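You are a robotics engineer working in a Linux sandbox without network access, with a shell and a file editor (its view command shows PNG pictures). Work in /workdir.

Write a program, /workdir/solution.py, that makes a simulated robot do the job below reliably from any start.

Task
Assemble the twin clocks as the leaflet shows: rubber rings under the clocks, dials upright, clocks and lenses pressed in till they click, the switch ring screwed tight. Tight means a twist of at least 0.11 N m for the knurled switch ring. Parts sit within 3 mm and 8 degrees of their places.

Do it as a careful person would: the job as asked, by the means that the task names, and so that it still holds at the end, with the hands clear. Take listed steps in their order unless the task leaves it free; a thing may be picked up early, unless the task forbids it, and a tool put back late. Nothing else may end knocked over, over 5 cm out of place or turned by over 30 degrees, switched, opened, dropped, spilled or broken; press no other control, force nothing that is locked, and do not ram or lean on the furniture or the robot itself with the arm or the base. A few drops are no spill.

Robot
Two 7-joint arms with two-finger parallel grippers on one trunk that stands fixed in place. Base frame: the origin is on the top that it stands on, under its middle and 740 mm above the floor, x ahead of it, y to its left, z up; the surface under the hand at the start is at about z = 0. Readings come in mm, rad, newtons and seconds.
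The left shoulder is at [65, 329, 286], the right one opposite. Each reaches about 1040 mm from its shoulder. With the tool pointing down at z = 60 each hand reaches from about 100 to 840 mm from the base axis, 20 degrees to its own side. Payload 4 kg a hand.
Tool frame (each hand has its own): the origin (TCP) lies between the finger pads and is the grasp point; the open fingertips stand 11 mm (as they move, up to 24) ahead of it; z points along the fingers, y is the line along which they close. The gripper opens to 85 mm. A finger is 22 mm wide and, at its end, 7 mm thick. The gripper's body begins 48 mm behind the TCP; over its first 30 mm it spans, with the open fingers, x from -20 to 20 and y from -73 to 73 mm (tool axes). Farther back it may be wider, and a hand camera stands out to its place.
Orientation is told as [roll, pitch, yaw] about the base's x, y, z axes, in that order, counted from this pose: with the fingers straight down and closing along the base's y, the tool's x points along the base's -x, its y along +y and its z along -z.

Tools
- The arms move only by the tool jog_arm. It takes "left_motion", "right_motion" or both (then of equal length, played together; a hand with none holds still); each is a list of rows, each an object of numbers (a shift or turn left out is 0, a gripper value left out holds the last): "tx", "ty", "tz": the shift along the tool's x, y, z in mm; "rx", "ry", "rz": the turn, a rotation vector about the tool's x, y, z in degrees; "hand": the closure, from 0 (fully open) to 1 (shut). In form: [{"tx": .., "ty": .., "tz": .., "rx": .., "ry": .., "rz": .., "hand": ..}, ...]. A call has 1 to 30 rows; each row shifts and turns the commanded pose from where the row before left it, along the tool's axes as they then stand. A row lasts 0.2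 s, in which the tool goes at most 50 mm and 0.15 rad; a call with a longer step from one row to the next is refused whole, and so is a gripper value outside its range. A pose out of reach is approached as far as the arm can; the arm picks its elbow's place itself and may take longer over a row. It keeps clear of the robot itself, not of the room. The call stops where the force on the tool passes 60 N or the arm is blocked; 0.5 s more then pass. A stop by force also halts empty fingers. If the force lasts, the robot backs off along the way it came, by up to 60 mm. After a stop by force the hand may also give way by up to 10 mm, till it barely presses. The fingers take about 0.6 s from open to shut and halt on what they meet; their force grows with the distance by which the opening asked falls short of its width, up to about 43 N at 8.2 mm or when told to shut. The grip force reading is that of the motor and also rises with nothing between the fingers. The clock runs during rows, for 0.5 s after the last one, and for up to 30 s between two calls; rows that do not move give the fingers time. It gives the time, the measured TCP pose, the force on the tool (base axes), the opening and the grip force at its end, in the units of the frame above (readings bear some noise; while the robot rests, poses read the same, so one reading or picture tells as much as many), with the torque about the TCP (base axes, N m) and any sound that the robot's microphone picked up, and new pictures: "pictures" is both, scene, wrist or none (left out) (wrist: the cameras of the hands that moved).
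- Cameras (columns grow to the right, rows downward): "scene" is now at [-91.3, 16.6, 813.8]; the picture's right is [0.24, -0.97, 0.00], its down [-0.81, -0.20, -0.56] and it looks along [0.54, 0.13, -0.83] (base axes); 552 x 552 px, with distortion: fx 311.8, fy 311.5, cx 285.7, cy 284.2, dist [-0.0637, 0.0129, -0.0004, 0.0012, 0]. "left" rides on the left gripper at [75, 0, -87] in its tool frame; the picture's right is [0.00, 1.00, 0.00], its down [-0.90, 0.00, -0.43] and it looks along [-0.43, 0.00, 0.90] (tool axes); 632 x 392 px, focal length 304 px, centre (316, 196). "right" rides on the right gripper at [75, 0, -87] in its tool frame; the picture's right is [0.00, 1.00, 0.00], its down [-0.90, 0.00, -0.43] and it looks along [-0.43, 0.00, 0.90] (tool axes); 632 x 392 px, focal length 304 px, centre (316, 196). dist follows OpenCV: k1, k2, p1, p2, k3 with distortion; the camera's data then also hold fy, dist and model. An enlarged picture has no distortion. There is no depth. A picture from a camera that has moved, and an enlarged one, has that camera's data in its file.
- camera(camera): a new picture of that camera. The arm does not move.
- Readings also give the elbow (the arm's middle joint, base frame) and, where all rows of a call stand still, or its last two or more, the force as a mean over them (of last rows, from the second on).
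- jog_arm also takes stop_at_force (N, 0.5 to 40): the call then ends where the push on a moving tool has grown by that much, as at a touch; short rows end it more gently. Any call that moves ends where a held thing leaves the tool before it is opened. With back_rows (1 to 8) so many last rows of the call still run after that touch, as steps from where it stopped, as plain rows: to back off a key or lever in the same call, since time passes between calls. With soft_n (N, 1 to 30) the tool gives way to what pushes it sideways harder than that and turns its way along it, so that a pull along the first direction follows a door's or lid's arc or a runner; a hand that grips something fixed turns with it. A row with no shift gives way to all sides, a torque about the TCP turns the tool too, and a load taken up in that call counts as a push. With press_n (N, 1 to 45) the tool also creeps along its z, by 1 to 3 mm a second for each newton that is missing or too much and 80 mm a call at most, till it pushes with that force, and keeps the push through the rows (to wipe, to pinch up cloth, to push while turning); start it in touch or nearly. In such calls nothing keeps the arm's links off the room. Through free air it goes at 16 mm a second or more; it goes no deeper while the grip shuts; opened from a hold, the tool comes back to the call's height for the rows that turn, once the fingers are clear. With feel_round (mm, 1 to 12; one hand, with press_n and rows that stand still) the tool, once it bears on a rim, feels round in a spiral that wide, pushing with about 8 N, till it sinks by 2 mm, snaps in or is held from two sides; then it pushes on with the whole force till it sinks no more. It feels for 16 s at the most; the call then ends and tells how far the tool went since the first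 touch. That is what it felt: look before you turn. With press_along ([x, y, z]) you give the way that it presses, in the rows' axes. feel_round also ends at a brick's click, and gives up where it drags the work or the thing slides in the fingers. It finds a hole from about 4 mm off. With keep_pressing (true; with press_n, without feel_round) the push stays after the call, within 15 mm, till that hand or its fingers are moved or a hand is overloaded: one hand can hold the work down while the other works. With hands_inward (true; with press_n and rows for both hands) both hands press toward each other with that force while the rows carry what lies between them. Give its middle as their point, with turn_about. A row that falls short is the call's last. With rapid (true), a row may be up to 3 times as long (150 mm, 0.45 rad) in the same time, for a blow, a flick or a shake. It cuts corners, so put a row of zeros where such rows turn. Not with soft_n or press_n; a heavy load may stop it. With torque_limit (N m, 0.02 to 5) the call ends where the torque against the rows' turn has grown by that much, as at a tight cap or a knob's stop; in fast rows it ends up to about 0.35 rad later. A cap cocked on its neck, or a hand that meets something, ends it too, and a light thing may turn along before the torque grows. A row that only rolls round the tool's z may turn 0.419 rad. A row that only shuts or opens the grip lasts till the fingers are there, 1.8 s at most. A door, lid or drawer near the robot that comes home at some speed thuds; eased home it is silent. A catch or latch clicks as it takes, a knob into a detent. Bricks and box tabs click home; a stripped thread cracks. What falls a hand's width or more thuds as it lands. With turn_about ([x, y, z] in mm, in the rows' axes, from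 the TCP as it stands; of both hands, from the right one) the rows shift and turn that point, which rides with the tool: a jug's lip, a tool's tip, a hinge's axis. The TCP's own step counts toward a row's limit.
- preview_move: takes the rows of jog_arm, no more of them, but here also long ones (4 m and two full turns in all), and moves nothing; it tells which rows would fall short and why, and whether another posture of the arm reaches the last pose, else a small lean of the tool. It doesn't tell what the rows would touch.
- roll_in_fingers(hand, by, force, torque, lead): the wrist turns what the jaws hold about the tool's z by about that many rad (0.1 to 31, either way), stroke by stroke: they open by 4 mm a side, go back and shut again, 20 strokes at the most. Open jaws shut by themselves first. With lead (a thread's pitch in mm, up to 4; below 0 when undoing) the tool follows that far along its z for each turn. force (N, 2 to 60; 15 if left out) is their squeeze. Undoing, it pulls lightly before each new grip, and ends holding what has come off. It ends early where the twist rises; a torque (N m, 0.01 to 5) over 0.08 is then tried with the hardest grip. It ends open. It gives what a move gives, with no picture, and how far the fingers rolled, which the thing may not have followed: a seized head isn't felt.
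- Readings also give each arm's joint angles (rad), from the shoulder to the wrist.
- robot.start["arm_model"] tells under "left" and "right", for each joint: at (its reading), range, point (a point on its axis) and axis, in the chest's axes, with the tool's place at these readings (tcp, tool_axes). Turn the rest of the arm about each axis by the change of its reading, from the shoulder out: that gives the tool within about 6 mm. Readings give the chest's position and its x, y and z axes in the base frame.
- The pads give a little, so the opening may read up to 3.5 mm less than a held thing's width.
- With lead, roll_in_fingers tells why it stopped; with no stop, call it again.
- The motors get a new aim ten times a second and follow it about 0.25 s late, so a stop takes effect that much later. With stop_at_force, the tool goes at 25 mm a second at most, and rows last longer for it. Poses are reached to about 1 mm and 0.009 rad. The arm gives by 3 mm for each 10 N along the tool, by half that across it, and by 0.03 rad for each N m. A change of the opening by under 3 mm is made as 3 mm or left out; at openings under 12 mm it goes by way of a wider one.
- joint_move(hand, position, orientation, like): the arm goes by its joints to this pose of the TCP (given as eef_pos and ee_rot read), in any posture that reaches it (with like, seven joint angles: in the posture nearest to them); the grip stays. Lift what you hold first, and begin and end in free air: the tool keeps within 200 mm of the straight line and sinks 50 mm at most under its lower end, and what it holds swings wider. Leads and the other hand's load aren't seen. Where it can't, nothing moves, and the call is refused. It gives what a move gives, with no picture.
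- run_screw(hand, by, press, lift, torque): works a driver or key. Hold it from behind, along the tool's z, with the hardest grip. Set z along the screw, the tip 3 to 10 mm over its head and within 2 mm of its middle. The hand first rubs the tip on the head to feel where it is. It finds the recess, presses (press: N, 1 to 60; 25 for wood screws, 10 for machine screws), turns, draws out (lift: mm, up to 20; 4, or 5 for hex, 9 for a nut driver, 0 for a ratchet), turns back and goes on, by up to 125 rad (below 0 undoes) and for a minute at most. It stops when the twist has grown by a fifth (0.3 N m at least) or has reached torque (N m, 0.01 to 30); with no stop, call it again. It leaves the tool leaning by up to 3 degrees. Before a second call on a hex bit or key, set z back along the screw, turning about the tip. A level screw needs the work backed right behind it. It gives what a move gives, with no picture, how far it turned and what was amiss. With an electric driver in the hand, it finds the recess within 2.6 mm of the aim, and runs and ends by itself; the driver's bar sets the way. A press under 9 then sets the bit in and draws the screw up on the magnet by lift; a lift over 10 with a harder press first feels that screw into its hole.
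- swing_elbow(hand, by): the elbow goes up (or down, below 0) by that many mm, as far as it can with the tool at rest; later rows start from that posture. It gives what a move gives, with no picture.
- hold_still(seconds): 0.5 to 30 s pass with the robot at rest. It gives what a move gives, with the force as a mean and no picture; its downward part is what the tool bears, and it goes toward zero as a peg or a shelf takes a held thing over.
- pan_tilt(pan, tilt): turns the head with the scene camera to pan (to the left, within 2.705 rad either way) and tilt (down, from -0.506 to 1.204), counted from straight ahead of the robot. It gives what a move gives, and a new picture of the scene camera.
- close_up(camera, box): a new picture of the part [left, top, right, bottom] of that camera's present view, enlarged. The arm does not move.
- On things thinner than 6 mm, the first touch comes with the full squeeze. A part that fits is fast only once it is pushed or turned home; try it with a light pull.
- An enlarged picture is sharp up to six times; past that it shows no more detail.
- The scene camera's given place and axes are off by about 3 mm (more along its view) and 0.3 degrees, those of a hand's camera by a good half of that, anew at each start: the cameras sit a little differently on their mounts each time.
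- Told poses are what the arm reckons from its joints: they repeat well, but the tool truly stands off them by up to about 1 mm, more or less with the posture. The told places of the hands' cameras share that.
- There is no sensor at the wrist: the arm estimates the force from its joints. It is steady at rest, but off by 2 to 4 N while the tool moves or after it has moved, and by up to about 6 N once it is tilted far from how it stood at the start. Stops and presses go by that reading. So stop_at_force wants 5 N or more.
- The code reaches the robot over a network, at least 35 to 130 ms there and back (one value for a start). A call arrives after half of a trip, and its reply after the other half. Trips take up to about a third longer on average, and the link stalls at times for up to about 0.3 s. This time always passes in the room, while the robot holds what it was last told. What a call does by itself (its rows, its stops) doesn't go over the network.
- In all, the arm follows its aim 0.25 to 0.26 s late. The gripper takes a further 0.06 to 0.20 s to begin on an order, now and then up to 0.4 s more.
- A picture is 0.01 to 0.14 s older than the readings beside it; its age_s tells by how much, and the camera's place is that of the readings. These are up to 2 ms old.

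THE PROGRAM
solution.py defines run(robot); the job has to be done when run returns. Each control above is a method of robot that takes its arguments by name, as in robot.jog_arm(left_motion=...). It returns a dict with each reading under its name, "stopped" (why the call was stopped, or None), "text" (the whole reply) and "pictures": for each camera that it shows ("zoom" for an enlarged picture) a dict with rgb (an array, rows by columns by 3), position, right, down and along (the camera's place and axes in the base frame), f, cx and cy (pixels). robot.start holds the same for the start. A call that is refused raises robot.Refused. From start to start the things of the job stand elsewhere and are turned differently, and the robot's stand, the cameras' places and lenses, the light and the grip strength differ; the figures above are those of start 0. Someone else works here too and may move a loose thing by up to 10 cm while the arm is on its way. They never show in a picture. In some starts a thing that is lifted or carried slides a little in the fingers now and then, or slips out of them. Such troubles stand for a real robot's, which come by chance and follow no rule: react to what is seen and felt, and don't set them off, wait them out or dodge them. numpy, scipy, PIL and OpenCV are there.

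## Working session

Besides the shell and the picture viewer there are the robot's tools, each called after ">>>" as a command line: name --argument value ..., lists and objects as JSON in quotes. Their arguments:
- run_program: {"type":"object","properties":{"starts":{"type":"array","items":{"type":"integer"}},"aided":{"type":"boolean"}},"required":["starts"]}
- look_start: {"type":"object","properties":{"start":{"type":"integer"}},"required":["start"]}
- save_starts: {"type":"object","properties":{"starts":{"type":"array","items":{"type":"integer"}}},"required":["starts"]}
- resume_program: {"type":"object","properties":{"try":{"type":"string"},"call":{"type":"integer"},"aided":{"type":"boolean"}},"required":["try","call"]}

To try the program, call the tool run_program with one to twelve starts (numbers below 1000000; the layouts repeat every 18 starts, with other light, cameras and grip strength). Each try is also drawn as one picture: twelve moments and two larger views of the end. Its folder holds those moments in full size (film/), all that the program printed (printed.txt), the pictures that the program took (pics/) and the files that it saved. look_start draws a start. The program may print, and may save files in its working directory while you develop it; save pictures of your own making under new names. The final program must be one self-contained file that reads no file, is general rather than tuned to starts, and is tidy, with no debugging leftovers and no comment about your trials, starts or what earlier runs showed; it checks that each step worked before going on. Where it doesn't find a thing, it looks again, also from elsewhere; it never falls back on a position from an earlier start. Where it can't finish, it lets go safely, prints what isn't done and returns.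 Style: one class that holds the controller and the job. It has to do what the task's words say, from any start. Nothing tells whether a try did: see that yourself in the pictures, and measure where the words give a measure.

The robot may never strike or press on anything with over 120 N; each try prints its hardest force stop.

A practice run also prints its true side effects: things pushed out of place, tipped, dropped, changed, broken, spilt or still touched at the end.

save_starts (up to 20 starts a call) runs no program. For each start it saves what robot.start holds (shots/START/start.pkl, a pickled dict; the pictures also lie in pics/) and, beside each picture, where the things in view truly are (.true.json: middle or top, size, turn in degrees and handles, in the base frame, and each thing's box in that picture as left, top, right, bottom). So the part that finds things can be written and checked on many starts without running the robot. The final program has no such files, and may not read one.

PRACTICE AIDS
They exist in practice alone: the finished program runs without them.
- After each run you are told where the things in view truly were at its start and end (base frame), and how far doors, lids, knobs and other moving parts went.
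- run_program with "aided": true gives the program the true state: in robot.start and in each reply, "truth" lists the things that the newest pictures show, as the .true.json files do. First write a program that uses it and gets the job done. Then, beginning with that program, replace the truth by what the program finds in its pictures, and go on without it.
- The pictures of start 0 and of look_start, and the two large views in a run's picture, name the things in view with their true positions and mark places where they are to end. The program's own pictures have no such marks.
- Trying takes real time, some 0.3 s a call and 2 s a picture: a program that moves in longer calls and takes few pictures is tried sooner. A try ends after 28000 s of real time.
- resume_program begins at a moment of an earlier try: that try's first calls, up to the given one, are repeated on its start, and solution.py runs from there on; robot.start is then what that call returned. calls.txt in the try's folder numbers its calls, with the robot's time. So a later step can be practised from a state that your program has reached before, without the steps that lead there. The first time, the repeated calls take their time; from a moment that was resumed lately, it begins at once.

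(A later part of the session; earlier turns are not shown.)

```bash
cd /workdir && cat src/10_motion.py src/20_camera.py
```

```text
    # ------------------------------------------------------------------ arms

    def pose(self, hand):
        rotation = Rotation.from_euler("xyz", self.state[hand + "_ee_rot"]).as_matrix()
        return np.array(self.state[hand + "_eef_pos"], float), rotation @ TOOL_DOWN

    def width(self, hand):
        return self.state[hand + "_width"]

    def jog(self, hand, rows, **options):
        """Moves a hand, and listens for a part that snaps in or pops out again."""
        self.state = self.robot.jog_arm(**{hand + "_motion": rows}, **options)
        sounds = " ".join(line for line in self.state["text"].splitlines() if line.startswith("heard"))
        self.clicked = (self.clicked or "snap" in sounds) and "pop" not in sounds
        return self.state

    def open_to(self, hand, width):
        self.jog(hand, [{"hand": float(np.clip(1 - width / FULL_OPENING, 0, 1))}])

    @staticmethod
    def line(start, end, step=45.0, long_way=False):
        """Poses from start (left out) to end, straight, in steps that one row may take."""
        (p0, r0), (p1, r1) = start, end
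        lean = Rotation.from_matrix(swing(UP, r0.T @ r1[:, 2]))
        rest = lean.as_matrix().T @ r0.T @ r1
        spin = np.arctan2(rest[1, 0], rest[0, 0])
        if long_way:
            spin -= np.copysign(2 * np.pi, spin)
        angle = np.hypot(lean.magnitude(), spin)
        count = max(1, int(np.ceil(max(np.linalg.norm(p1 - p0) / step, angle / 0.14) - 1e-6)))
        return [(p0 + (p1 - p0) * t, r0 @ turn(lean.as_rotvec(), t) @ turn(UP, spin * t))
                for t in np.arange(1, count + 1) / count]

    def rows(self, hand, path):
        rows = []
        for (p0, r0), (p1, r1) in zip([self.pose(hand)] + path, path):
            step = np.r_[r0.T @ (p1 - p0), Rotation.from_matrix(r0.T @ r1).as_rotvec() / DEG]
            rows.append(dict(zip(("tx", "ty", "tz", "rx", "ry", "rz"), map(float, step))))
        return rows

    def shortfall(self, hand, path):
        """What the robot objects to in a path; empty if all of it is in reach."""
        keep = np.unique(np.linspace(0, len(path) - 1, min(len(path), 30)).round().astype(int))
        try:
            reply = self.robot.preview_move(**{hand + "_motion": self.rows(hand, [path[i] for i in keep])})
        except self.robot.Refused as refusal:
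            return str(refusal)
        return reply["text"] if "fall short" in reply["text"] else ""

    def follow(self, hand, path, **options):
        """Runs along a path; tells whether the robot stopped on the way."""
        rows = self.rows(hand, [pose for a, b in zip([self.pose(hand)] + path, path) for pose in self.line(a, b, 48)])
        for first in range(0, len(rows), 30):
            if self.jog(hand, rows[first:first + 30], **options)["stopped"]:
                return True
        return False

    def glide(self, hand, path):
        """Runs along a path on which nothing should be met."""
        if self.follow(hand, path):
            raise Setback(f"the {hand} arm was stopped on its way: {self.state['stopped']}")

    def move(self, hand, position, rotation=None, step=45.0, **options):
        start = self.pose(hand)
        end = (np.asarray(position, float), start[1] if rotation is None else rotation)
        return self.follow(hand, self.line(start, end, step), **options)

    def feel_towards(self, hand, position, rotation, step=45.0):
        """Goes on till a touch stops the tool twice at one place; tells how far short it ends."""
        touched = None
        for force in (8, 10, 10, 10):
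            stopped = self.move(hand, position, rotation, step, stop_at_force=force)
            here = self.pose(hand)[0]
            if stopped: log("   touch", here - position, self.state[hand + "_contact_force"], self.state["stopped"][:150])
            if "left the tool" in (self.state["stopped"] or ""):
                raise Setback("the part has slipped out of the fingers")
            if not stopped or touched is not None and np.linalg.norm(here - touched) < 1:
                break
            touched, step = here, 2.0
        return float(np.linalg.norm(here - position))

    def forward(self, hand, joints):
        """Tool pose, joint axes and points on them for some joint angles."""
        model = self.robot.start["arm_model"][hand]
        rotation, shift = np.eye(3), np.array(self.robot.start["chest position"], float)
        axes, points = [], []
        for axis, point, angle in zip(np.array(model["axis"]), np.array(model["point"]), joints - model["at"]):
            axes.append(rotation @ axis)
            points.append(rotation @ point + shift)
            rotation = rotation @ cv2.Rodrigues(unit(axis) * angle)[0]
            shift = points[-1] - rotation @ point
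        tool = rotation @ np.array(model["tool_axes"]).T
        return rotation @ model["tcp"] + shift, tool, np.array(axes), np.array(points)

    def postures(self, hand, position, rotation):
        """Joint angles that reach a pose, those with a high elbow and far from their ends first."""
        low, high = np.array(self.robot.start["arm_model"][hand]["range"]).T
        found = []
        for shoulder, bend, wrist in itertools.product((0.0, 0.8, 1.8), (0.8, -0.8), (-1.5, 1.5)):
            joints = np.array([shoulder, 0.3, 0.0, 1.9, 0.0, bend, wrist])
            for count in range(60):
                tcp, tool, axes, points = self.forward(hand, joints)
                error = np.r_[(position - tcp) / 300, cv2.Rodrigues(rotation @ tool.T)[0].ravel()]
                jacobian = np.vstack([np.cross(axes, tcp - points).T / 300, axes.T])
                inverse = jacobian.T @ np.linalg.inv(jacobian @ jacobian.T + 2e-3 * np.eye(6))
                wish = -((2 * joints - low - high) / (high - low)) ** 5
                wish[:3] += np.cross(axes[:3], points[3] - points[:3])[:, 2] / 1200
                change = inverse @ error + (np.eye(7) - inverse @ jacobian) @ wish * (count < 50) * 0.4
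                joints = np.clip(joints + change * min(1, 0.4 / (np.abs(change).max() + 1e-9)), low, high)
            room = np.minimum(joints - low, high - joints)[[0, 1, 2, 4, 5, 6]].min()
            if np.linalg.norm(error) < 0.015 and points[3][2] > 280:
                found.append((min(room, 0.9) + points[3][2] / 600, joints))
        return [joints for _, joints in sorted(found, key=lambda entry: -entry[0])]

    @staticmethod
    def reach_margin(hand, position, rotation):
        """A quick guess, in mm, of how well the arm's links can take up a pose."""
        wrist = position - WRIST_TO_TCP * rotation[:, 2] - SHOULDER[hand]
        distance = np.linalg.norm(wrist)
        margin = min(distance - 250, 722 - distance)
        if margin < 0:
            return margin
        along = (UPPER_ARM ** 2 - FOREARM ** 2 + distance ** 2) / (2 * distance)
        side = unit(np.cross(wrist, UP + 1e-6))
        swivel = np.linspace(-1.1, 1.1, 7)[:, None]
        outward = np.cos(swivel) * np.cross(side, wrist / distance) + np.sin(swivel) * side
        elbows = wrist / distance * along + outward * np.sqrt(UPPER_ARM ** 2 - along ** 2)
        bend = np.arccos(np.clip((wrist - elbows) @ rotation[:, 2] / FOREARM, -1, 1)).min()
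        return min(margin, (1.95 - bend) * 200)

    @staticmethod
    def finger_points(width):
        """Points on the outside of both pads, in the tool's frame."""
        across = np.linspace(-PAD_HALF_WIDTH, PAD_HALF_WIDTH, 5)
        outward = [side * (width / 2 + depth) for side in (1, -1) for depth in (0, PAD_THICKNESS)]
        return np.array(list(itertools.product(across, outward, tip_reach(width) - np.array([0, 8, 18, 30]))))

    @staticmethod
    def finger_hulls(width):
        """Convex bodies, in the tool's frame, that hold the fingers."""
        tip = tip_reach(width)
        pad, knuckle = [(12, 8, tip + 1), (12, 11, tip - 38)], [(15, 14, tip - 36), (21, 34, -48)]
        return [np.array([(x, side * (width / 2 + y), z) for half, out, z in piece
                          for x in (-half, half) for y in (-0.5, out)])
                for side in (1, -1) for piece in (pad, knuckle)]

    @staticmethod
    def hand_points(width):
        """Points on the outside of the knuckles, the hand, its camera and the wrist."""
        tip = tip_reach(width)
        knuckles = [(x * half, y * (width / 2 + out), z)
                    for half, out, z in ((14, 12, tip - 38), (14, 22, tip - 55), (20, 31, -48), (20, 31, -78))
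                    for x in (-1, 0, 1) for y in (-1, -0.5, 0, 0.5, 1)]
        wrist = [(radius * np.cos(a), radius * np.sin(a), -back)
                 for back in range(80, 330, 24) for radius in [np.interp(back, (80, 145, 320), (38, 47, 55))]
                 for a in np.arange(12) * np.pi / 6]
        camera = list(itertools.product((55, 90), (-22, 0, 22), (-75, -110)))
        camera += list(itertools.product((78,), (-46, 0, 46), (-145, -175)))
        return np.array(knuckles + wrist + camera, float)

    @staticmethod
    def load_points(grip):
        return SHAPES[grip.name].corners[::3] @ swing(UP, grip.axis).T * 1.05 + grip.centre

    def tool_points(self, width, grip=None):
        load = [self.load_points(grip)] if grip else []
        return np.vstack([self.finger_points(width), self.hand_points(width)] + load)

    def holding(self, hand):
        return self.grip if self.grip and self.grip.hand == hand else None

    def height_at(self, points, heights=None):
        cells = ((points[..., :2] - MAP_ORIGIN) / MAP_CELL).round().astype(int)
        cells = np.clip(cells, 0, np.array(MAP_SHAPE) - 1)
        return (self.heights if heights is None else heights)[cells[..., 0], cells[..., 1]]

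    def clearance(self, path, points, heights):
        """The least room, along a path, of some tool points over a map."""
        world = np.concatenate([points @ rotation.T + position for position, rotation in path])
        return float((world[:, 2] - self.height_at(world, heights)).min())

    def headroom(self, path):
        """The least room, along a path, between the wrist and the wall or the shelf on it."""
        wrists = np.array([position - WRIST_TO_TCP * rotation[:, 2] for position, rotation in path])
        room = np.maximum(SHELF_FRONT - wrists[:, 0], SHELF_UNDERSIDE - wrists[:, 2])
        if self.board is not None:
            room = np.minimum(room, WALL_BEHIND_BOARD - (wrists - [*self.board[:2], 0]) @ heading(self.board[2]))
        return float(room.min() - WRIST_RADIUS)

    def routes(self, hand, goal):
        """Ways through free air to a pose: straight ones first, then by the open lane with the tool upright."""
        start = self.pose(hand)
        points = self.tool_points(self.width(hand), self.holding(hand))
        step = 30.0 if self.holding(hand) else 45.0
        for detour, long_way in itertools.product((False, True), (False, True)):
            for level in (0, 130, 160, 195, 240, 300):
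                first, last = ((np.r_[p[:2], max(p[2], level)], r) for p, r in (start, goal))
                across = self.line(first, last, step, long_way)
                if detour:
                    lane = [(np.r_[OPEN_LANE, p[1:]], swing(r[:, 2], -UP) @ r) for p, r in (first, last)]
                    across = (self.line(first, lane[0], step) + self.line(*lane, step, long_way)
                              + self.line(lane[1], last, step))
                if (self.clearance(across, points, self.airspace) >= HEADWAY
                        and self.headroom([first] + across) >= min(self.headroom([start]), 0) - 4):
                    rise = self.line(start, first, step) if first[0][2] > start[0][2] else []
                    sink = self.line(last, goal, step) if last[0][2] > goal[0][2] else []
                    yield rise + across + sink
                    break

    def change_posture(self, hand, goal):
        """High over the bench, goes by the joints into a posture that suits the goal."""
        postures = self.postures(hand, *goal)[:2]
        position = self.pose(hand)[0]
        if not postures:
            return
        self.move(hand, np.r_[position[:2], max(position[2], 190)])
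        self.move(hand, [290, position[1], 230])
        if self.pose(hand)[0][2] < 200 or self.pose(hand)[0][0] > 330:
            return
        stage = [290 + min(0, WRIST_TO_TCP * goal[1][0, 2]) / 2, goal[0][1], 240]
        angles = Rotation.from_matrix(turn(UP, 1e-4) @ turn([1, 0, 0], 1e-4) @ goal[1] @ TOOL_DOWN).as_euler("xyz")
        for joints in postures:
            try:
                self.state = self.robot.joint_move(hand=hand, position=list(map(float, stage)),
                                                   orientation=angles.tolist(), like=joints.tolist())
                return
            except self.robot.Refused as refusal:
                log("joint move refused", str(refusal)[:200])

    def travel(self, hand, position, rotation, then=(), insist=True):
        """Goes through free air to a pose from which the poses in `then` are in reach too."""
        goal = (np.asarray(position, float), rotation)
        onward = [pose for a, b in zip([goal, *then], then) for pose in self.line(a, b)]
        for changed in (False, True):
            objections = []
            for path in self.routes(hand, goal):
                objections.append(self.shortfall(hand, path + onward))
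                if not objections[-1]:
                    self.glide(hand, path)
                    return True
                if "no clear posture" in objections[-1]:
                    return False
            if changed or not insist or not objections:
                return False
            self.change_posture(hand, goal)

    def park(self, hand):
        """Takes a hand out to its side, unfolding a shoulder that has gone over the top."""
        goal = (PARKING[hand], turn(UP, SIDE[hand] * 70 * DEG) @ TOOL_DOWN)
        if np.linalg.norm(self.pose(hand)[0] - goal[0]) > 30:
            if max(self.state[hand + "_joint angles"][:2]) < 0:
                self.change_posture(hand, goal)
                log("unfold", hand, self.state[hand + "_joint angles"])
            if not self.travel(hand, *goal):
                position = self.pose(hand)[0]
                self.move(hand, [OPEN_LANE, position[1], max(position[2], 200)])

    def use(self, hand):
        """Clears the bench for one hand."""
        self.park("left" if hand == "right" else "right")

    # --------------------------------------------------------------- cameras

    def view(self, camera, picture):
        """A picture with its camera's place, corrected by what is known of the mount."""
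        image = np.ascontiguousarray(picture["rgb"])
        focal, centre = float(picture["f"]), np.array([picture["cx"], picture["cy"]]) - 0.5
        if picture.get("dist") is not None:
            lens = np.array([[focal, 0, centre[0]], [0, picture.get("fy", focal), centre[1]], [0, 0, 1]])
            ideal = np.array([[focal, 0, centre[0]], [0, focal, centre[1]], [0, 0, 1]])
            image = cv2.undistort(image, lens, np.array(picture["dist"], float), None, ideal)
        axes = np.column_stack([picture["right"], picture["down"], picture["along"]])
        view = Record(camera=camera, image=image, focal=focal, centre=centre, seen=np.ones(image.shape[:2], np.float32),
                      told=(np.array(picture["position"], float), axes), aim=np.eye(3))
        self.remount(view, self.mount[camera])
        if camera not in HANDS:
            return view
        position, rotation = self.pose(camera)
        return self.masked(view, [finger @ rotation.T + position for finger in self.finger_hulls(self.width(camera))])

    def masked(self, view, bodies):
        """A view without what lies within the outlines of some convex bodies."""
        view = Record(**{**vars(view), "seen": view.seen.copy()})
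        for points in bodies:
            pixels = np.clip(self.project(view, points), -1e5, 1e5).round().astype(np.int32)
            cv2.fillConvexPoly(view.seen, cv2.convexHull(pixels), 0)
        return view

    @staticmethod
    def remount(view, mount):
        position, axes = view.told
        view.position, view.axes = position + axes @ mount[:3], axes @ cv2.Rodrigues(mount[3:])[0] @ view.aim
        return view

    @staticmethod
    def project(view, points):
        local = (points - view.position) @ view.axes
        return local[..., :2] / np.maximum(local[..., 2:], 1e-3) * view.focal + view.centre

    @staticmethod
    def rays(view, pixels):
        flat = (np.asarray(pixels, float) - view.centre) / view.focal
        return unit(np.concatenate([flat, np.ones_like(flat[..., :1])], -1) @ view.axes.T)

    def on_level(self, view, pixels, z):
        rays = self.rays(view, pixels)
        return view.position + rays * (z - view.position[2]) / np.minimum(rays[..., 2:], -1e-3)

    def picture(self, camera):
        return self.view(camera, self.robot.camera(camera=camera)["pictures"][camera])

    def enlarged(self, camera, box):
        reply = self.robot.close_up(camera=camera, box=[int(round(edge)) for edge in box])
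        return self.view(camera, reply["pictures"]["zoom"])

    @staticmethod
    def hand_pixel(pose, point):
        """Where a point shows in the picture of a hand at this pose, and how far off it is."""
        position, rotation = pose
        local = (rotation @ CAMERA_AXES).T @ (point - position - rotation @ CAMERA_AT)
        return local[:2] / max(local[2], 1e-3) * CAMERA_FOCAL + CAMERA_SIZE / 2, local[2]

    def close_up(self, hand, point, radius):
        pixel, depth = self.hand_pixel(self.pose(hand), point)
        half = CAMERA_SIZE / 2 * np.clip(radius / max(depth, 1) * CAMERA_FOCAL / (CAMERA_SIZE[1] / 2), 0.2, 1)
        pixel = np.clip(pixel, half, CAMERA_SIZE - half)
        return self.enlarged(hand, np.r_[pixel - half, pixel + half])

    def in_sight(self, eye, point, radius):
        """Whether nothing on the map stands between an eye and a point."""
        length = np.linalg.norm(eye - point)
        samples = point + np.linspace(radius + 3, length, 40)[:, None] * (eye - point) / length
        return bool((samples[:, 2] > self.height_at(samples)).all())

    def viewpoints(self, hand, point, radius, distance, unlike=()):
        """Tool poses that show a point clear of the fingers, from new directions, the nearest first."""
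        here, turned = self.pose(hand)
        yaw = np.arctan2(-turned[1, 0], -turned[0, 0])
        points = self.tool_points(self.width(hand))
        options = []
        for bearing, slant, far in itertools.product(np.arange(12) * 30 * DEG, (18 * DEG, 33 * DEG), (1, 1.35)):
            outward = heading(bearing) * np.sin(slant) + UP * np.cos(slant)
            eye = point + outward * distance * far
            spread = min([angle_between(outward, other.position - point) for other in unlike], default=1.0)
            if spread < 28 * DEG or not self.in_sight(eye, point, radius):
                continue
            for spin, pitch in itertools.product(np.arange(-3, 5) * 45 * DEG, (0, 22 * DEG)):
                rotation = turn(UP, yaw + spin) @ turn([0, 1, 0], pitch) @ TOOL_DOWN
                position = eye - rotation @ CAMERA_AT
                (u, v), depth = self.hand_pixel((position, rotation), point)
                size = radius / max(depth, 1) * CAMERA_FOCAL
                if abs(u - CAMERA_SIZE[0] / 2) + size < 270 and size + 5 < v < 232 - size:
                    cost = (np.linalg.norm(position - here) / 150 + abs(spin) + 2 * pitch + 5 * (far - 1)
                            - 4 * min(spread, 50 * DEG))
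                    options.append((cost, position, rotation))
        for _, position, rotation in sorted(options, key=lambda option: option[0]):
            if (self.reach_margin(hand, position, rotation) > 15 and self.headroom([(position, rotation)]) > 0
                    and self.clearance([(position, rotation)], points, self.airspace) > HEADWAY):
                yield position, rotation

    def look_at(self, hand, point, radius, unlike=()):
        """An enlarged picture of a point from a new direction, in a list that is empty if there is none."""
        for count, pose in enumerate(itertools.islice(self.viewpoints(hand, point, radius, 200, unlike), 14)):
            if self.travel(hand, *pose, insist=count % 5 == 4):
                return [self.close_up(hand, point, radius)]
        return []
```

```bash
cd /workdir && cat src/30_vision.py src/40_bench.py src/42_setup.py src/45_survey.py
```

```text
    # ---------------------------------------------------------------- vision

    def balance(self, view):
        """Sets a camera's colour gains by the wood of the board."""
        wood = view.image[self.shade(view, "wood") > 0.9]
        if len(wood) > 2000:
            self.gain[view.camera] = (WOOD / np.median(wood, 0)).astype(np.float32)

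    def log_colour(self, view):
        """Balanced colours on a log scale; glare that fills all three channels stays white."""
        gain = self.gain[view.camera]
        return np.log(np.minimum(view.image * gain, 250 * gain.min()) + np.float32(12))

    def shade(self, view, name):
        """How surely, from 0 to 1, each pixel has a certain shade."""
        red, green, blue = cv2.split(self.log_colour(view))
        warm, cold = red - green, blue - green
        light = np.maximum(np.maximum(red, green), blue)
        dark = ramp(light, np.log(95), np.log(65))
        plain = ramp(np.maximum(np.abs(warm + 0.02) * 0.8, np.abs(cold + 0.2 * warm)), 0.105, 0.06)
        wood = ramp(warm, -0.04, 0.02) * ramp(cold, -0.07, -0.11) * ramp(red - blue, 0.9, 0.7) * (1 - dark)
        mat = ramp(warm, -0.08, -0.14) * ramp(np.minimum(-warm, -cold), 0.45, 0.33) * ramp(cold, 0.1, 0.03)
        colours = {"green": ramp(np.minimum(-warm, -cold), 0.25, 0.45), "blue": ramp(cold, 0.35, 0.55),
                   "orange": ramp(red - blue, 0.75, 1.05) * ramp(warm, 0.15, 0.3)}
        return {
            "dark": dark * ramp(np.hypot(warm, cold), 0.3, 0.18),
            "dim": ramp(light, np.log(130), np.log(100)) * ramp(np.hypot(warm, cold), 0.2, 0.12),
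            "plain": plain,
            "metal": 0.5 + 0.5 * plain,
            "grey": plain * ramp(light, np.log(60), np.log(80)),
            "wood": wood,
            "taken": 1 - np.maximum(wood, mat),
            "colourless": 1 - np.maximum.reduce([wood, mat, *colours.values()]),
            **colours,
        }[name]

    def redrawn(self, view, point, half_size, grain, along=None):
        """A view turned to a point or to a direction, centred on the point, at so many mm a pixel."""
        along = unit(point - view.position) if along is None else along
        aim = swing(UP, view.axes.T @ along)
        new = Record(camera=view.camera, told=view.told, aim=view.aim @ aim, grain=grain, centre=np.zeros(2),
                     position=view.position, axes=view.axes @ aim, focal=(point - view.position) @ along / grain)
        size = 2 * int(half_size / grain) + 1
        new.centre = size // 2 - self.project(new, point)
        source, target = (np.array([[v.focal, 0, v.centre[0]], [0, v.focal, v.centre[1]], [0, 0, 1]])
                          for v in (view, new))
        warp = target @ aim.T @ np.linalg.inv(source)
        smooth = cv2.GaussianBlur(view.image.astype(np.float32), None, max(0.5 * view.focal / new.focal, 0.7))
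        new.image = cv2.warpPerspective(smooth, warp, (size, size), borderMode=cv2.BORDER_REPLICATE)
        new.seen = cv2.warpPerspective(view.seen, warp, (size, size))
        return new

    def features(self, view, shades, blur):
        """Edges by their doubled direction, then the wanted shades, as layers of one picture."""
        colour = self.log_colour(view)
        across, down = (cv2.Sobel(colour, -1, *order) / 4 for order in ((1, 0), (0, 1)))
        strength = np.sqrt((across ** 2 + down ** 2).sum(-1)) + 1e-6
        weight = (1 - np.exp(-(strength / 0.2) ** 1.5)) / strength ** 2
        layers = [weight * (across ** 2 - down ** 2).sum(-1), weight * 2 * (across * down).sum(-1)]
        layers += [2 * self.shade(view, name) - 1 for name in shades]
        stack = np.dstack(layers) * view.seen[..., None]
        return cv2.GaussianBlur(stack.astype(np.float32), None, blur)

    def edge_normals(self, view, points, tangents):
        pixels = self.project(view, points)
        step = self.project(view, points + 0.1 * tangents) - pixels
        return pixels, unit(step[:, ::-1] * [1, -1] + 1e-12), np.linalg.norm(step, axis=1) * 10 * view.grain

    def pattern(self, view, edges, patches):
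        """Pixels, with weights for the layers of the features, for some edges and shaded patches."""
        pixels, normals, lengths = self.edge_normals(view, *edges[:2])
        weights = np.zeros((len(pixels), 2 + len(patches)))
        weights[:, 0], weights[:, 1] = normals[:, 0] ** 2 - normals[:, 1] ** 2, 2 * normals[:, 0] * normals[:, 1]
        weights *= (edges[2] * lengths / lengths.sum())[:, None]
        for layer, (points, shares) in enumerate(patches, 2):
            pixels = np.vstack([pixels, self.project(view, points)])
            weights = np.vstack([weights, np.outer(shares, np.arange(weights.shape[1]) == layer)])
        return pixels, weights

    def votes(self, view, features, pattern, anchor, places):
        """How well a pattern, made for a thing at an anchor, fits with the thing at other places."""
        offsets = (pattern[0] - self.project(view, anchor)).round().astype(int)
        half = np.abs(offsets).max()
        kernel = np.zeros((2 * half + 1, 2 * half + 1, features.shape[2]), np.float32)
        np.add.at(kernel, (offsets[:, 1] + half, offsets[:, 0] + half), pattern[1])
        padded = cv2.copyMakeBorder(features, *[half] * 4, cv2.BORDER_CONSTANT)
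        return sample(cv2.matchTemplate(padded, kernel, cv2.TM_CCORR), self.project(view, places))

    def nearest_edges(self, view, points, tangents, reach):
        """For points on a model's edges: where the picture has its edge, and how clear that is."""
        pixels, normals, _ = self.edge_normals(view, points, tangents)
        steps = np.arange(-round(reach / view.grain) - 1, round(reach / view.grain) + 1.1, 0.5)
        line = pixels[:, None] + normals[:, None] * steps[:, None]
        colour = sample(self.log_colour(view), line)
        seen = sample(view.seen, line).min(1) > 0.99
        contrast = np.linalg.norm(colour[:, 4:] - colour[:, :-4], axis=2)
        peak = np.zeros_like(contrast)
        peak[:, 1:-1] = (contrast[:, 1:-1] >= np.maximum(contrast[:, 2:], contrast[:, :-2])) * contrast[:, 1:-1]
        best = (np.sqrt(peak) * (1 - 0.6 * (steps[2:-2] / steps[-1]) ** 2)).argmax(1)
        clear = ramp(peak[np.arange(len(best)), best], 0.04, 0.16) * seen
        return pixels + normals * steps[2:-2][best, None], normals, clear, seen

    def fit_edges(self, views, model, values, reaches, slack):
        """Draws a model's edges onto those of the pictures; `slack` is how far each value may be expected to go.

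        model(view, values, edges) gives the view as the values correct it, and the edges' points and tangents
        in the room; it picks the edges anew when they are None, and gives them back as its last result.
        """
        start = values = np.array(values, float)
        for reach in reaches:
            misses, slopes, clear, in_view = [], [], [], 0
            for view in views:
                corrected, points, tangents, edges = model(view, values, None)
                found, normals, clarity, seen = self.nearest_edges(corrected, points, tangents, reach)
                miss = [((self.project(*model(view, values + nudge, edges)[:2]) - found) * normals).sum(1) * view.grain
                        for nudge in np.vstack([0 * values, np.diag(slack) * 1e-3])]
                misses.append(miss[0])
                slopes.append((np.array(miss[1:]) - miss[0]).T * 1e3)
                clear.append(clarity)
                in_view += seen.sum()
            misses, slopes, clear = map(np.concatenate, (misses, slopes, clear))
            left = misses
            for _ in range(4):
                weights = clear / (1 + (left / (0.3 * reach)) ** 2) * 150 * len(views) / len(misses)
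                change = -np.linalg.solve((slopes.T * weights) @ slopes + np.eye(len(values)),
                                          (slopes.T * weights) @ misses + (values - start) / slack)
                left = misses + slopes @ change
            values = values + change * slack
        return values, float(clear @ (np.abs(left) < 0.5 * reach) / max(in_view, len(clear) / 8))

    # ----------------------------------------------------------------- bench

    @staticmethod
    def placed(place, points):
        """Points of a thing that stands flat at (x, y, heading), in the room."""
        return np.asarray(points, float) @ cv2.Rodrigues(UP * place[2])[0].T + [place[0], place[1], 0]

    def spot_flat(self, views, model, around, span, headings, grain):
        """The best (x, y, heading) for a flat-standing thing near a point, with its score."""
        points = model.edges[0]
        anchor = np.r_[around[:2], points[:, 2].mean()]
        size = np.linalg.norm(points[:, :2], axis=1).max() + span + 20
        steps = np.arange(-span, span + 1, grain)
        places = anchor + lattice(steps, steps, [0])
        scores = np.zeros((len(headings), len(places)))
        for view in views:
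            view = self.redrawn(view, anchor, size, grain, -UP)
            features = self.features(view, model.shades, 1.2)
            for row, angle in zip(scores, headings):
                place = (*anchor[:2], angle)
                edges = (self.placed(place, points), self.placed((0, 0, angle), model.edges[1]), 1.5)
                patches = [(self.placed(place, patch), shares) for patch, shares in model.patches]
                row += self.votes(view, features, self.pattern(view, edges, patches), anchor, places) / len(views)
        row, column = np.unravel_index(scores.argmax(), scores.shape)
        return np.r_[places[column, :2], headings[row]], float(scores.max())

    def fit_flat(self, views, model, place, reaches, grain, slack=(5, 5, 0.1), mount_slack=(1e-4,) * 6):
        """Refines a flat-standing thing's place, and with it the mount of the camera that took the views."""
        camera, (points, tangents) = views[0].camera, model.edges
        anchor = np.r_[place[:2], points[:, 2].mean()]
        size = np.linalg.norm(points[:, :2], axis=1).max() * 1.2 + 10

        def edges_for(view, values, _):
            turned = self.placed((0, 0, values[2]), tangents)
            return self.remount(view, values[3:]), self.placed(values, points), turned, None

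        values, quality = self.fit_edges([self.redrawn(view, anchor, size, grain) for view in views], edges_for,
                                         np.r_[place, self.mount[camera]], reaches, np.r_[slack, mount_slack])
        self.mount[camera] = values[3:]
        for view in views:
            self.remount(view, values[3:])
        return values[:3], quality

    def head_zoom(self, x, y):
        """The head camera's enlarged picture round a point, given in the board's frame."""
        size = self.head_view.image.shape[0]
        half = 0.31 * self.head_view.focal
        pixel = np.clip(self.project(self.head_view, self.placed(self.board, [x, y, 0])), half, size - half)
        return self.enlarged("scene", np.r_[pixel - half, pixel + half])

    def take_overview(self):
        for hand in HANDS:
            self.park(hand)
        self.overview = [self.head_zoom(-30, y) for y in (200, -150)]

    def spot_housing(self):
        place, score = self.spot_flat(self.overview, housing_model(self.fitted), self.board, 170,
                                      np.arange(0, 360, 6) * DEG, 2.5)
        log("spot housing", place, score)
        if score < 1.2:
            raise Setback("the housing is not in sight")
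        return place

    def calibrate(self, hand):
        """Finds the true mount of a hand's camera, and the housing's place, in pictures from several sides."""
        self.use(hand)
        views, model, middle = [], housing_model(self.fitted), np.r_[self.housing[:2], 85]
        for yaw in (0, 90, 180, 45, 135):
            rotation = turn(UP, SIDE[hand] * yaw * DEG) @ TOOL_DOWN
            eye = middle - rotation @ CAMERA_AXES @ [0, -44, 220]
            if len(views) < 3 and self.travel(hand, eye - rotation @ CAMERA_AT, rotation):
                views.append(self.close_up(hand, middle, 99))
        if views:
            self.balance(views[0])
            place, _ = self.spot_flat(views, model, self.housing, 20, self.housing[2] + np.arange(-6, 7, 2) * DEG, 1.2)
            place, quality = self.fit_flat(views, model, place, (4, 3, 2, 1.5, 1, 1), 0.4,
                                           mount_slack=(2, 2, 2, 0.003, 0.003, 0.003))
            log("calibrate", hand, len(views), place, quality, self.mount[hand] * [1, 1, 1, 1e3, 1e3, 1e3])
            if quality < 0.6:
                self.mount[hand] = np.zeros(6)
                raise Setback(f"the {hand} camera's pictures of the housing do not agree")
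            self.housing = place

    def calibrate_head(self):
        """Corrects the head camera by the housing, whose place the hands know better."""
        model = housing_model(self.fitted)
        self.take_overview()
        place, _ = self.spot_flat(self.overview, model, self.housing, 30, self.housing[2:], 1.5)
        self.mount["scene"][:3] += np.r_[self.housing[:2] - place[:2], 0] @ self.head_view.told[1]
        views = [self.remount(view, self.mount["scene"]) for view in self.overview]
        _, quality = self.fit_flat(views, model, self.housing, (7, 6, 4, 3, 2, 1.5), 0.8,
                                   slack=(1e-3, 1e-3, 1e-5), mount_slack=(3, 3, 4, 0.005, 0.005, 0.005))
        log("head", quality)
        if quality < 0.55:
            self.mount["scene"] = np.zeros(6)
            raise Setback("the head camera and the hands' cameras do not agree")
        self.remount(self.head_view, self.mount["scene"])
        self.board, _ = self.fit_flat(views, BOARD, self.board, (10, 7, 5, 3, 2), 1.0)
        self.leaflet, _ = self.fit_flat(views + [self.head_view], LEAFLET, self.leaflet, (10, 7, 5, 3), 1.5)

    def learn_bench(self, pan):
        """Finds the board, the leaflet and the housing, and calibrates all cameras."""
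        for hand in HANDS:
            self.park(hand)
        self.state = self.robot.pan_tilt(pan=pan, tilt=1.1)
        self.head_view = self.view("scene", self.state["pictures"]["scene"])
        self.board, score = self.spot_flat([self.head_view], BOARD, (300, 60), 200, np.arange(-30, 31, 3) * DEG, 4)
        if score < 0.8:
            raise Setback("the board is not in sight")
        self.take_overview()
        self.balance(self.overview[0])
        self.leaflet, _ = self.spot_flat([self.head_view], LEAFLET, self.placed(self.board, [190, 0, 0]), 200,
                                         self.board[2] + np.arange(-24, 25, 3) * DEG, 4)
        self.housing = self.spot_housing()
        self.draw_maps()
        for hand in HANDS:
            self.calibrate(hand)
        self.calibrate_head()
        self.draw_maps()
        return True

    def track_housing(self, views, span, turns, reaches, grain):
        """The housing's place and how well it fits: about where it was, unless it fits clearly better elsewhere."""
        model = housing_model(self.fitted)
        stayed = self.fit_flat(views, model, self.housing, reaches, grain, slack=(3, 3, 0.02))
        if stayed[1] > 0.8:
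            return stayed
        place, _ = self.spot_flat(views, model, self.housing, span, self.housing[2] + turns, 3 * grain)
        moved = self.fit_flat(views, model, place, (reaches[0] * 1.5, *reaches), grain)
        log("track", stayed[0] - self.housing, stayed[1], moved[0] - self.housing, moved[1])
        return moved if moved[1] > stayed[1] + 0.08 else stayed

    def survey(self):
        """A fresh look over the bench, which notes the loose clocks and a housing that has been moved."""
        self.take_overview()
        place, quality = self.track_housing(self.overview, 120, np.arange(-48, 49, 4) * DEG, (5, 4, 3, 2, 1.5), 0.8)
        log("survey", place - self.housing, quality)
        if quality > 0.35 and np.abs((place - self.housing) * [1, 1, 80]).max() > 4:
            self.housing = place
        self.draw_maps()
        self.bulky = self.candidates("white clock", self.overview)

    def fixtures(self):
        """Outlines, at their tops, of the housing with what is fitted to it."""
        fitted = [circle(*seat.at, seat.foot + SHAPES[seat.part].height, SHAPES[seat.part].radius)
                  for seat in self.fitted]
        return [self.placed(self.housing, block) for block in HOUSING_BLOCKS + fitted]

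    def leaflet_sheet(self):
        return self.placed(self.leaflet, on_leaflet(rectangle(0, 297, -212, 212, 0)))

    def draw_maps(self):
        """The heights of what stands fixed, and those that a travelling hand keeps above."""
        def raised(heights, tops):
            for top in tops:
                cells = ((top[:, :2] - MAP_ORIGIN) / MAP_CELL * 16).round().astype(np.int32)[:, ::-1]
                layer = cv2.fillConvexPoly(np.zeros_like(heights), cv2.convexHull(cells.copy()), top[0, 2], shift=4)
                heights = np.maximum(heights, layer)
            return heights

        slope = np.tan(LEAFLET_LEAN)
        bench = [self.placed(self.board, top) for top in (rectangle(-110, 110, -280, 280, BOARD_TOP), LENS_HOLDER)]
        bench += [self.placed(self.leaflet, rectangle(z * slope - 3, 180, -214, 214, z)) for z in range(4, 272, 4)]
        bench = raised(np.zeros(MAP_SHAPE, np.float32), bench + self.fixtures())
        margin = cv2.getStructuringElement(cv2.MORPH_ELLIPSE, (9, 9))
        self.heights = raised(bench, ROBOT_BLOCKS)
        self.airspace = np.maximum(self.heights, np.maximum(cv2.dilate(bench, margin), CLUTTER_HEIGHT))

    def sightings(self, view, sign, on_housing):
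        """Points where a view shows a sign of a part, each with how well it does."""
        shade, band, lacking, lift, _ = sign
        blocks = ROBOT_BLOCKS + ([] if on_housing else self.fixtures())
        bodies = [self.leaflet_sheet()] + [np.vstack([np.minimum(top, [1e4, 1e4, 300]), top * [1, 1, 0]]) for top in blocks]
        grain, middle = 1.5, np.array(view.image.shape[1::-1]) / 2
        middle = self.on_level(view, middle, BOARD_TOP + lift)
        top = self.redrawn(self.masked(view, bodies), middle, 400, grain, -UP)

        def share(name, inner, outer):
            steps = np.arange(-round(outer / grain), round(outer / grain) + 1) * grain
            radii = np.hypot(steps, steps[:, None])
            kernel = ((radii >= inner) & (radii <= outer)).astype(np.float32)
            has, seen = (cv2.filter2D(image, -1, kernel / kernel.sum())
                         for image in (self.shade(top, name) * top.seen, top.seen))
            return has / np.maximum(seen, 0.6), seen

        score = share(shade, *band)[0]
        for has, seen in (share(shade if on_housing else "taken", *other) for other in lacking):
            score -= 0.7 * has + 0.3 * (1 - seen)
        peaks = (score >= cv2.dilate(score, np.ones((17, 17), np.uint8))) & (score > 0.12)
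        found = []
        for row, column in zip(*np.nonzero(peaks)):
            ray = self.on_level(top, (column, row), np.arange(135.0, 0, -2)[:, None])
            point = ray[np.argmax(ray[:, 2] <= np.minimum(self.height_at(ray), CUP_RIM) + lift)]
            if ((BENCH_AREA[0] < point[:2]) & (point[:2] < BENCH_AREA[1])).all():
                darkness = sample(self.shade(top, "dim"), self.project(top, point + circle(0, 0, 8, 10))).mean()
                found.append(Record(point=point, score=float(score[row, column]), darkness=darkness))
        return found
```

```bash
cd /workdir && cat src/50_parts.py src/55_search.py
```

```text
    # ----------------------------------------------------------------- parts

    @staticmethod
    def hidden(shape, points, eye):
        """Which points, in a part's frame, the part itself hides from an eye."""
        steps = np.geomspace(0.7, 2 * shape.size, 18)[:, None, None]
        probes = points + steps * unit(eye - points)
        radius, height = np.hypot(probes[..., 0], probes[..., 1]), probes[..., 2] + shape.height / 2
        outer = np.interp(height, shape.profile[:, 1], shape.profile[:, 0], left=0, right=0)
        return ((radius < outer - 0.3) & (radius > shape.bore * 1.01)
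                & (np.abs(probes[..., 2]) < shape.height / 2 - 0.05)).any(0)

    def outline(self, shape, eye):
        """The edges of a part that an eye in its frame sees."""
        facing = swing(UP, unit(-eye))
        loops = list(shape.marks)
        for rim in shape.rims:
            local = (rim - eye) @ facing
            loops.append(rim[cv2.convexHull((local[:, :2] / local[:, 2:] * 100).astype(np.float32),
                                            returnPoints=False).ravel()])
        points, tangents = along_loops(loops, shape.size / 12)
        keep = ~self.hidden(shape, points, eye)
        return points[keep], tangents[keep]

    def part_pattern(self, view, shape, centre, axis):
        frame = swing(UP, axis)
        eye = (view.position - centre) @ frame
        points, tangents = self.outline(shape, eye)
        patches = []
        for skin in shape.skins.values():
            areas = (skin[:, 3:] * unit(eye - skin[:, :3])).sum(1)
            skin, areas = skin[areas > 0], areas[areas > 0]
            areas = areas * ~self.hidden(shape, skin[:, :3], eye)
            patches.append((skin[:, :3] @ frame.T + centre, areas))
        whole = max(sum(areas.sum() for _, areas in patches), shape.area)
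        patches = [(skin, 0.6 * areas / whole) for skin, areas in patches]
        return self.pattern(view, (points @ frame.T + centre, tangents @ frame.T, 1.0), patches)

    def likeness(self, name, views, centre, axis):
        """How well each view shows a part at a pose: by its edges, and by its shades."""
        shape, scores = SHAPES[name], []
        for view in views:
            view = self.redrawn(view, centre, shape.size * 1.3, shape.size / 45)
            pixels, weights = self.part_pattern(view, shape, centre, axis)
            layers = (sample(self.features(view, shape.skins, 0.7), pixels) * weights).sum(0)
            scores.append((layers[:2].sum(), layers[2:].sum()))
        return np.array(scores)

    def refine(self, name, views, centre, axis, slack=(5, 5, 5, 0.3, 0.3), frame=None, rough=True):
        """A part's pose fitted to the edges; the slack is along and about the axes of a frame."""
        shape, frame = SHAPES[name], swing(UP, axis) if frame is None else frame
        upright = swing(UP, axis)

        def pose_of(values):
            return centre + frame @ values[:3], cv2.Rodrigues(frame[:, :2] @ values[3:])[0] @ upright

        def edges_for(view, values, edges):
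            position, rotation = pose_of(values)
            edges = edges or self.outline(shape, (view.position - position) @ rotation)
            return view, edges[0] @ rotation.T + position, edges[1] @ rotation.T, edges

        near = [self.redrawn(view, centre, shape.size * 1.5, shape.size / 60) for view in views]
        reaches = shape.size / 30 * np.array([3, 2.4, 1.8, 1.3] * rough + [1, 0.8, 0.8])
        values, _ = self.fit_edges(near, edges_for, np.zeros(5), reaches, np.array(slack))
        position, rotation = pose_of(values)
        scores = self.likeness(name, views, position, rotation[:, 2])
        return Record(name=name, centre=position, axis=rotation[:, 2], scores=scores, score=scores.mean(0).sum())

    @staticmethod
    def attitudes(name, step):
        """Directions that a part's axis may have as it lies about."""
        tilts = {"lens": (30, 60, 90, 120, 155, 180), "clock": (25, 45, 63, 83, 180), "ring": (18, 35, 55, 90)}
        return [UP] + [heading(angle) * np.sin(tilt) + UP * np.cos(tilt)
                       for tilt in np.array(tilts[name.split()[1]]) * DEG
                       for angle in np.arange(0, 2 * np.pi, step / max(np.sin(tilt), 0.01))]

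    def best_places(self, name, views, point, places, axes, grain):
        """For each direction of a part's axis, the best of some places near a point; the best of them first."""
        shape = SHAPES[name]
        span = np.linalg.norm(places - point, axis=1).max()
        near = [self.redrawn(view, point, shape.size + span, grain) for view in views]
        features = [self.features(view, shape.skins, 1.3) for view in near]
        trials = []
        for axis in axes:
            scores = sum(self.votes(view, layers, self.part_pattern(view, shape, point, axis), point, places)
                         for view, layers in zip(near, features))
            scores[places[:, 2] + (shape.corners @ swing(UP, axis)[2]).min() < -4] = -9
            trials.append((scores.max(), places[scores.argmax()], axis))
        return [trial[1:] for trial in sorted(trials, key=lambda trial: -trial[0])]

    def standing(self, name, views, point, level, span):
        """The best fit of a part that stands upright on some level near a point."""
        shape = SHAPES[name]
        point, steps = np.r_[point[:2], level + shape.height / 2], np.arange(-span, span, shape.size / 50)
        centre, _ = self.best_places(name, views, point, point + lattice(steps, steps, [0]), [UP], shape.size / 50)[0]
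        return self.refine(name, views, centre, UP, (2, 2, 0.01, 1e-4, 1e-4), rough=False)

    def recognise(self, name, views, point, span=20, levels=(0, BOARD_TOP)):
        """The pose that fits a part best near a point, in pictures from several directions."""
        grain = SHAPES[name].size / 20
        steps = np.arange(-span, span + 0.1, 1.5 * grain)
        places = point + lattice(steps, steps, np.arange(-22, 22, 1.5 * grain))
        trials = self.best_places(name, views, point, places, self.attitudes(name, 18 * DEG), grain)
        free, upright = (max(fits, key=lambda fit: fit.score) for fits in (
            [self.refine(name, views, *trial) for trial in trials[:6]],
            [self.standing(name, views, point, level, span) for level in levels]))
        allowance = 0.25 if angle_between(free.axis, UP) < (14 if SHAPES[name].bore else 25) * DEG else 0.05
        return upright if upright.score + allowance > free.score and self.plausible(upright) else free

    def ring_topside(self, views, ring):
        """The direction of the switch ring's top; its underside is the face with a chamfer round the bore."""
        spokes = circle(0, 0, 0, 1, 48) @ swing(UP, ring.axis).T
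        radii = np.arange(9.6, 13.3, 0.1)
        vote = ring.axis @ self.ring_top
        for view in views:
            facing = ring.axis @ unit(view.position - ring.centre)
            face = ring.centre + np.sign(facing) * ring.axis * SHAPES[ring.name].height / 2
            view = self.redrawn(view, face, 18, 0.12)
            colour = sample(self.log_colour(view), self.project(view, face + radii[:, None, None] * spokes))
            contrast = np.linalg.norm(colour[4:] - colour[:-4], axis=2)
            floor = np.maximum(0.3 * contrast.max(0), 0.08)
            edges = contrast[1:-1] >= np.maximum(np.maximum(contrast[2:], contrast[:-2]), floor)
            first = (radii[3:-3, None] * edges).max(0).reshape(2, -1)
            plainness = np.clip(2.5 * (BETWEEN_BORE_AND_CHAMFER - first.mean(0)), -1, 1) * first.all(0)
            vote += facing * abs(facing) * plainness.mean()
            log("   face", facing, plainness.mean())
        return ring.axis * np.copysign(1, vote)

    def read_dial(self, views, clock):
        """The direction of a clock's needle, how clearly it shows, and which of the clocks this is."""
        spokes = circle(0, 0, 0, 1, 360) @ swing(UP, clock.axis).T
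        hub = clock.centre + 23.5 * clock.axis
        lines = (hub + np.arange(4, 20, 0.5)[:, None, None, None] * spokes
                 + np.arange(-2.5, 2.6, 0.25)[:, None, None] * np.cross(clock.axis, spokes))
        needle, clarity, marks = 0, 0, 0
        for view in views:
            view = self.redrawn(view, hub, 30, 0.25)
            colour = sample(self.log_colour(view), self.project(view, lines))
            red = colour @ [1, -0.5, -0.5]
            red = red - np.median(red)
            redness = np.sqrt(np.maximum(red, 0)).mean(0) ** 2
            around = (redness.max(0).argmax() + np.arange(-15, 16)) % 360
            weights = np.maximum(redness[:, around] - 0.7 * redness.max(), 0).sum(0)
            needle = needle + unit(weights @ spokes[around] + 1e-12) * redness.max() ** 2
            clarity = max(clarity, float(redness.max()))
            light = (255 * ramp(np.exp(colour[:, 10, :, 1]), 0, 300)).astype(np.uint8)
            marks += np.mean((light - cv2.medianBlur(light, 19).astype(float)) ** 3)
        return unit(needle + 1e-12), clarity, "black clock" if marks > 0 else "white clock"

    def ease(self, hand, position, rotation=TOOL_DOWN):
        """How easily, up to 1, a hand reaches a pose; below 0 if it does not."""
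        return min(self.reach_margin(hand, position, rotation) / 100, 1)

    def hands_for(self, point):
        return sorted(HANDS, key=lambda hand: -self.ease(hand, point + 60 * UP) - 1e-4 * SIDE[hand] * (point[1] - 200))

    def two_views(self, point, radius, hands):
        for hand in hands:
            self.use(hand)
            views = self.look_at(hand, point, radius)
            views += self.look_at(hand, point, radius, views) if views else []
            if len(views) == 2:
                return views
        return []

    @staticmethod
    def upright(part):
        return angle_between(part.axis, UP) < 7 * DEG

    def plausible(self, part):
        edges, shades = part.scores.mean(0)
        if KIND[part.name] == "lens" and part.axis[2] > -0.5 and shades < 0.15:
            return False
        return edges > 0.36 and part.score > 0.6

    def settled(self, part):
        """Puts a part that lies all but on the ground right onto it."""
        corners = SHAPES[part.name].corners @ swing(UP, part.axis).T + part.centre
        lowest = corners[corners[:, 2].argmin()]
        gap = lowest[2] - self.height_at(lowest)
        if abs(gap) < 2.5 and lowest[2] < 30:
            part.centre = part.centre - gap * UP
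        return part

    def examine(self, seat, point):
        """The pose of a seat's part near a point, from close by; None if it is not there."""
        name = seat.part
        radius = SHAPES[name].size + 14
        levels = {0.0, BOARD_TOP, *self.height_at(point + circle(0, 0, 0, 10, 4)).tolist()}
        if np.linalg.norm(point - self.seat_centre(seat)) < 25:
            levels = {seat.foot + 1.5, seat.mouth}
        levels = [level for level in levels if abs(level + SHAPES[name].height / 2 - point[2]) < 45]
        views = self.two_views(point, radius, self.hands_for(point))
        if not views or not levels:
            return None
        part = self.recognise(name, views, point, 20, levels)
        if part.score > 0.45 and not (self.upright(part) and self.plausible(part)):
            views += self.look_at(views[0].camera, part.centre, radius, views)
            part = self.recognise(name, views, part.centre, 12, levels)
        log("examine", name, point, "->", part.centre, part.axis, part.scores.ravel())
        if not self.plausible(part):
            return None
        part = self.settled(part)
        part.views, part.needle = views, None
        if name == "switch ring":
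            part.axis = self.ring_topside(views, part)
        if KIND[name] == "clock" and self.upright(part):
            part.needle, clarity, identity = self.read_dial(views, part)
            log("dial", np.arctan2(*part.needle[1::-1]) / DEG, clarity, identity)
            if clarity < 0.08 or identity != name:
                return None
        return part

    def wide_views(self, hand):
        """Pictures of one half of the bench from a raised hand."""
        self.use(hand)
        views, side = [], SIDE[hand]
        for x, y, z, yaw in ((200, 130, 420, 0), (270, 100, 400, 90)):
            rotation = turn(UP, side * yaw * DEG) @ TOOL_DOWN
            if self.travel(hand, [x, self.board[1] + side * y, z] - rotation @ CAMERA_AT, rotation):
                views.append(self.picture(hand))
        self.park(hand)
        return views

    def candidates(self, name, views, on_housing=False, strictness=1.0):
        """Points worth a closer look for a part, the likeliest first."""
        points = []
        for sign in SIGNS[name]:
            found = [spot for view in views for spot in self.sightings(view, sign, on_housing)
                     if spot.score > sign[-1] * strictness]
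            dial = {"black clock": 0.3, "white clock": -0.1}.get(name, 0)
            points += [spot.point for spot in sorted(found, key=lambda spot: -spot.score - dial * spot.darkness)]
        return points

    def leads(self, seat):
        """Ever less likely places to look for a part."""
        name, views = seat.part, list(self.overview)
        last, home = self.last_seen.get(name), self.seat_centre(seat)
        if seat.label in self.begun or last is not None and np.linalg.norm((last - home)[:2]) < 35:
            yield home
        likely = self.candidates(name, views)[:3]
        if last is not None:
            yield from (point for point in likely if np.linalg.norm(point - last) < 120)
            yield last
        yield from likely
        self.survey()
        yield from self.candidates(name, self.overview)[:4]
        for hand in HANDS:
            views += self.wide_views(hand)
            yield from self.candidates(name, views[-2:])[:4]
        yield from self.candidates(name, views, on_housing=True)[:4]
        yield home
        self.survey()
        views += [self.head_zoom(x, y) for x in (-150, 130) for y in (-400, 0, 400)]
        yield from self.candidates(name, views, strictness=0.5)[:8]

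    def find(self, seat):
        tried = [self.seat_centre(other) for other in self.fitted if KIND[other.part] == KIND[seat.part]]
        for point in self.leads(seat):
            if all(np.linalg.norm(point - other) > 16 for other in tried):
                tried.append(point)
                part = self.examine(seat, point)
                if part and all(np.linalg.norm(part.centre - self.seat_centre(other)) > 8
                                for other in self.fitted if other.part == seat.part):
                    return part
        raise Setback(f"no {seat.part} is to be seen")
```

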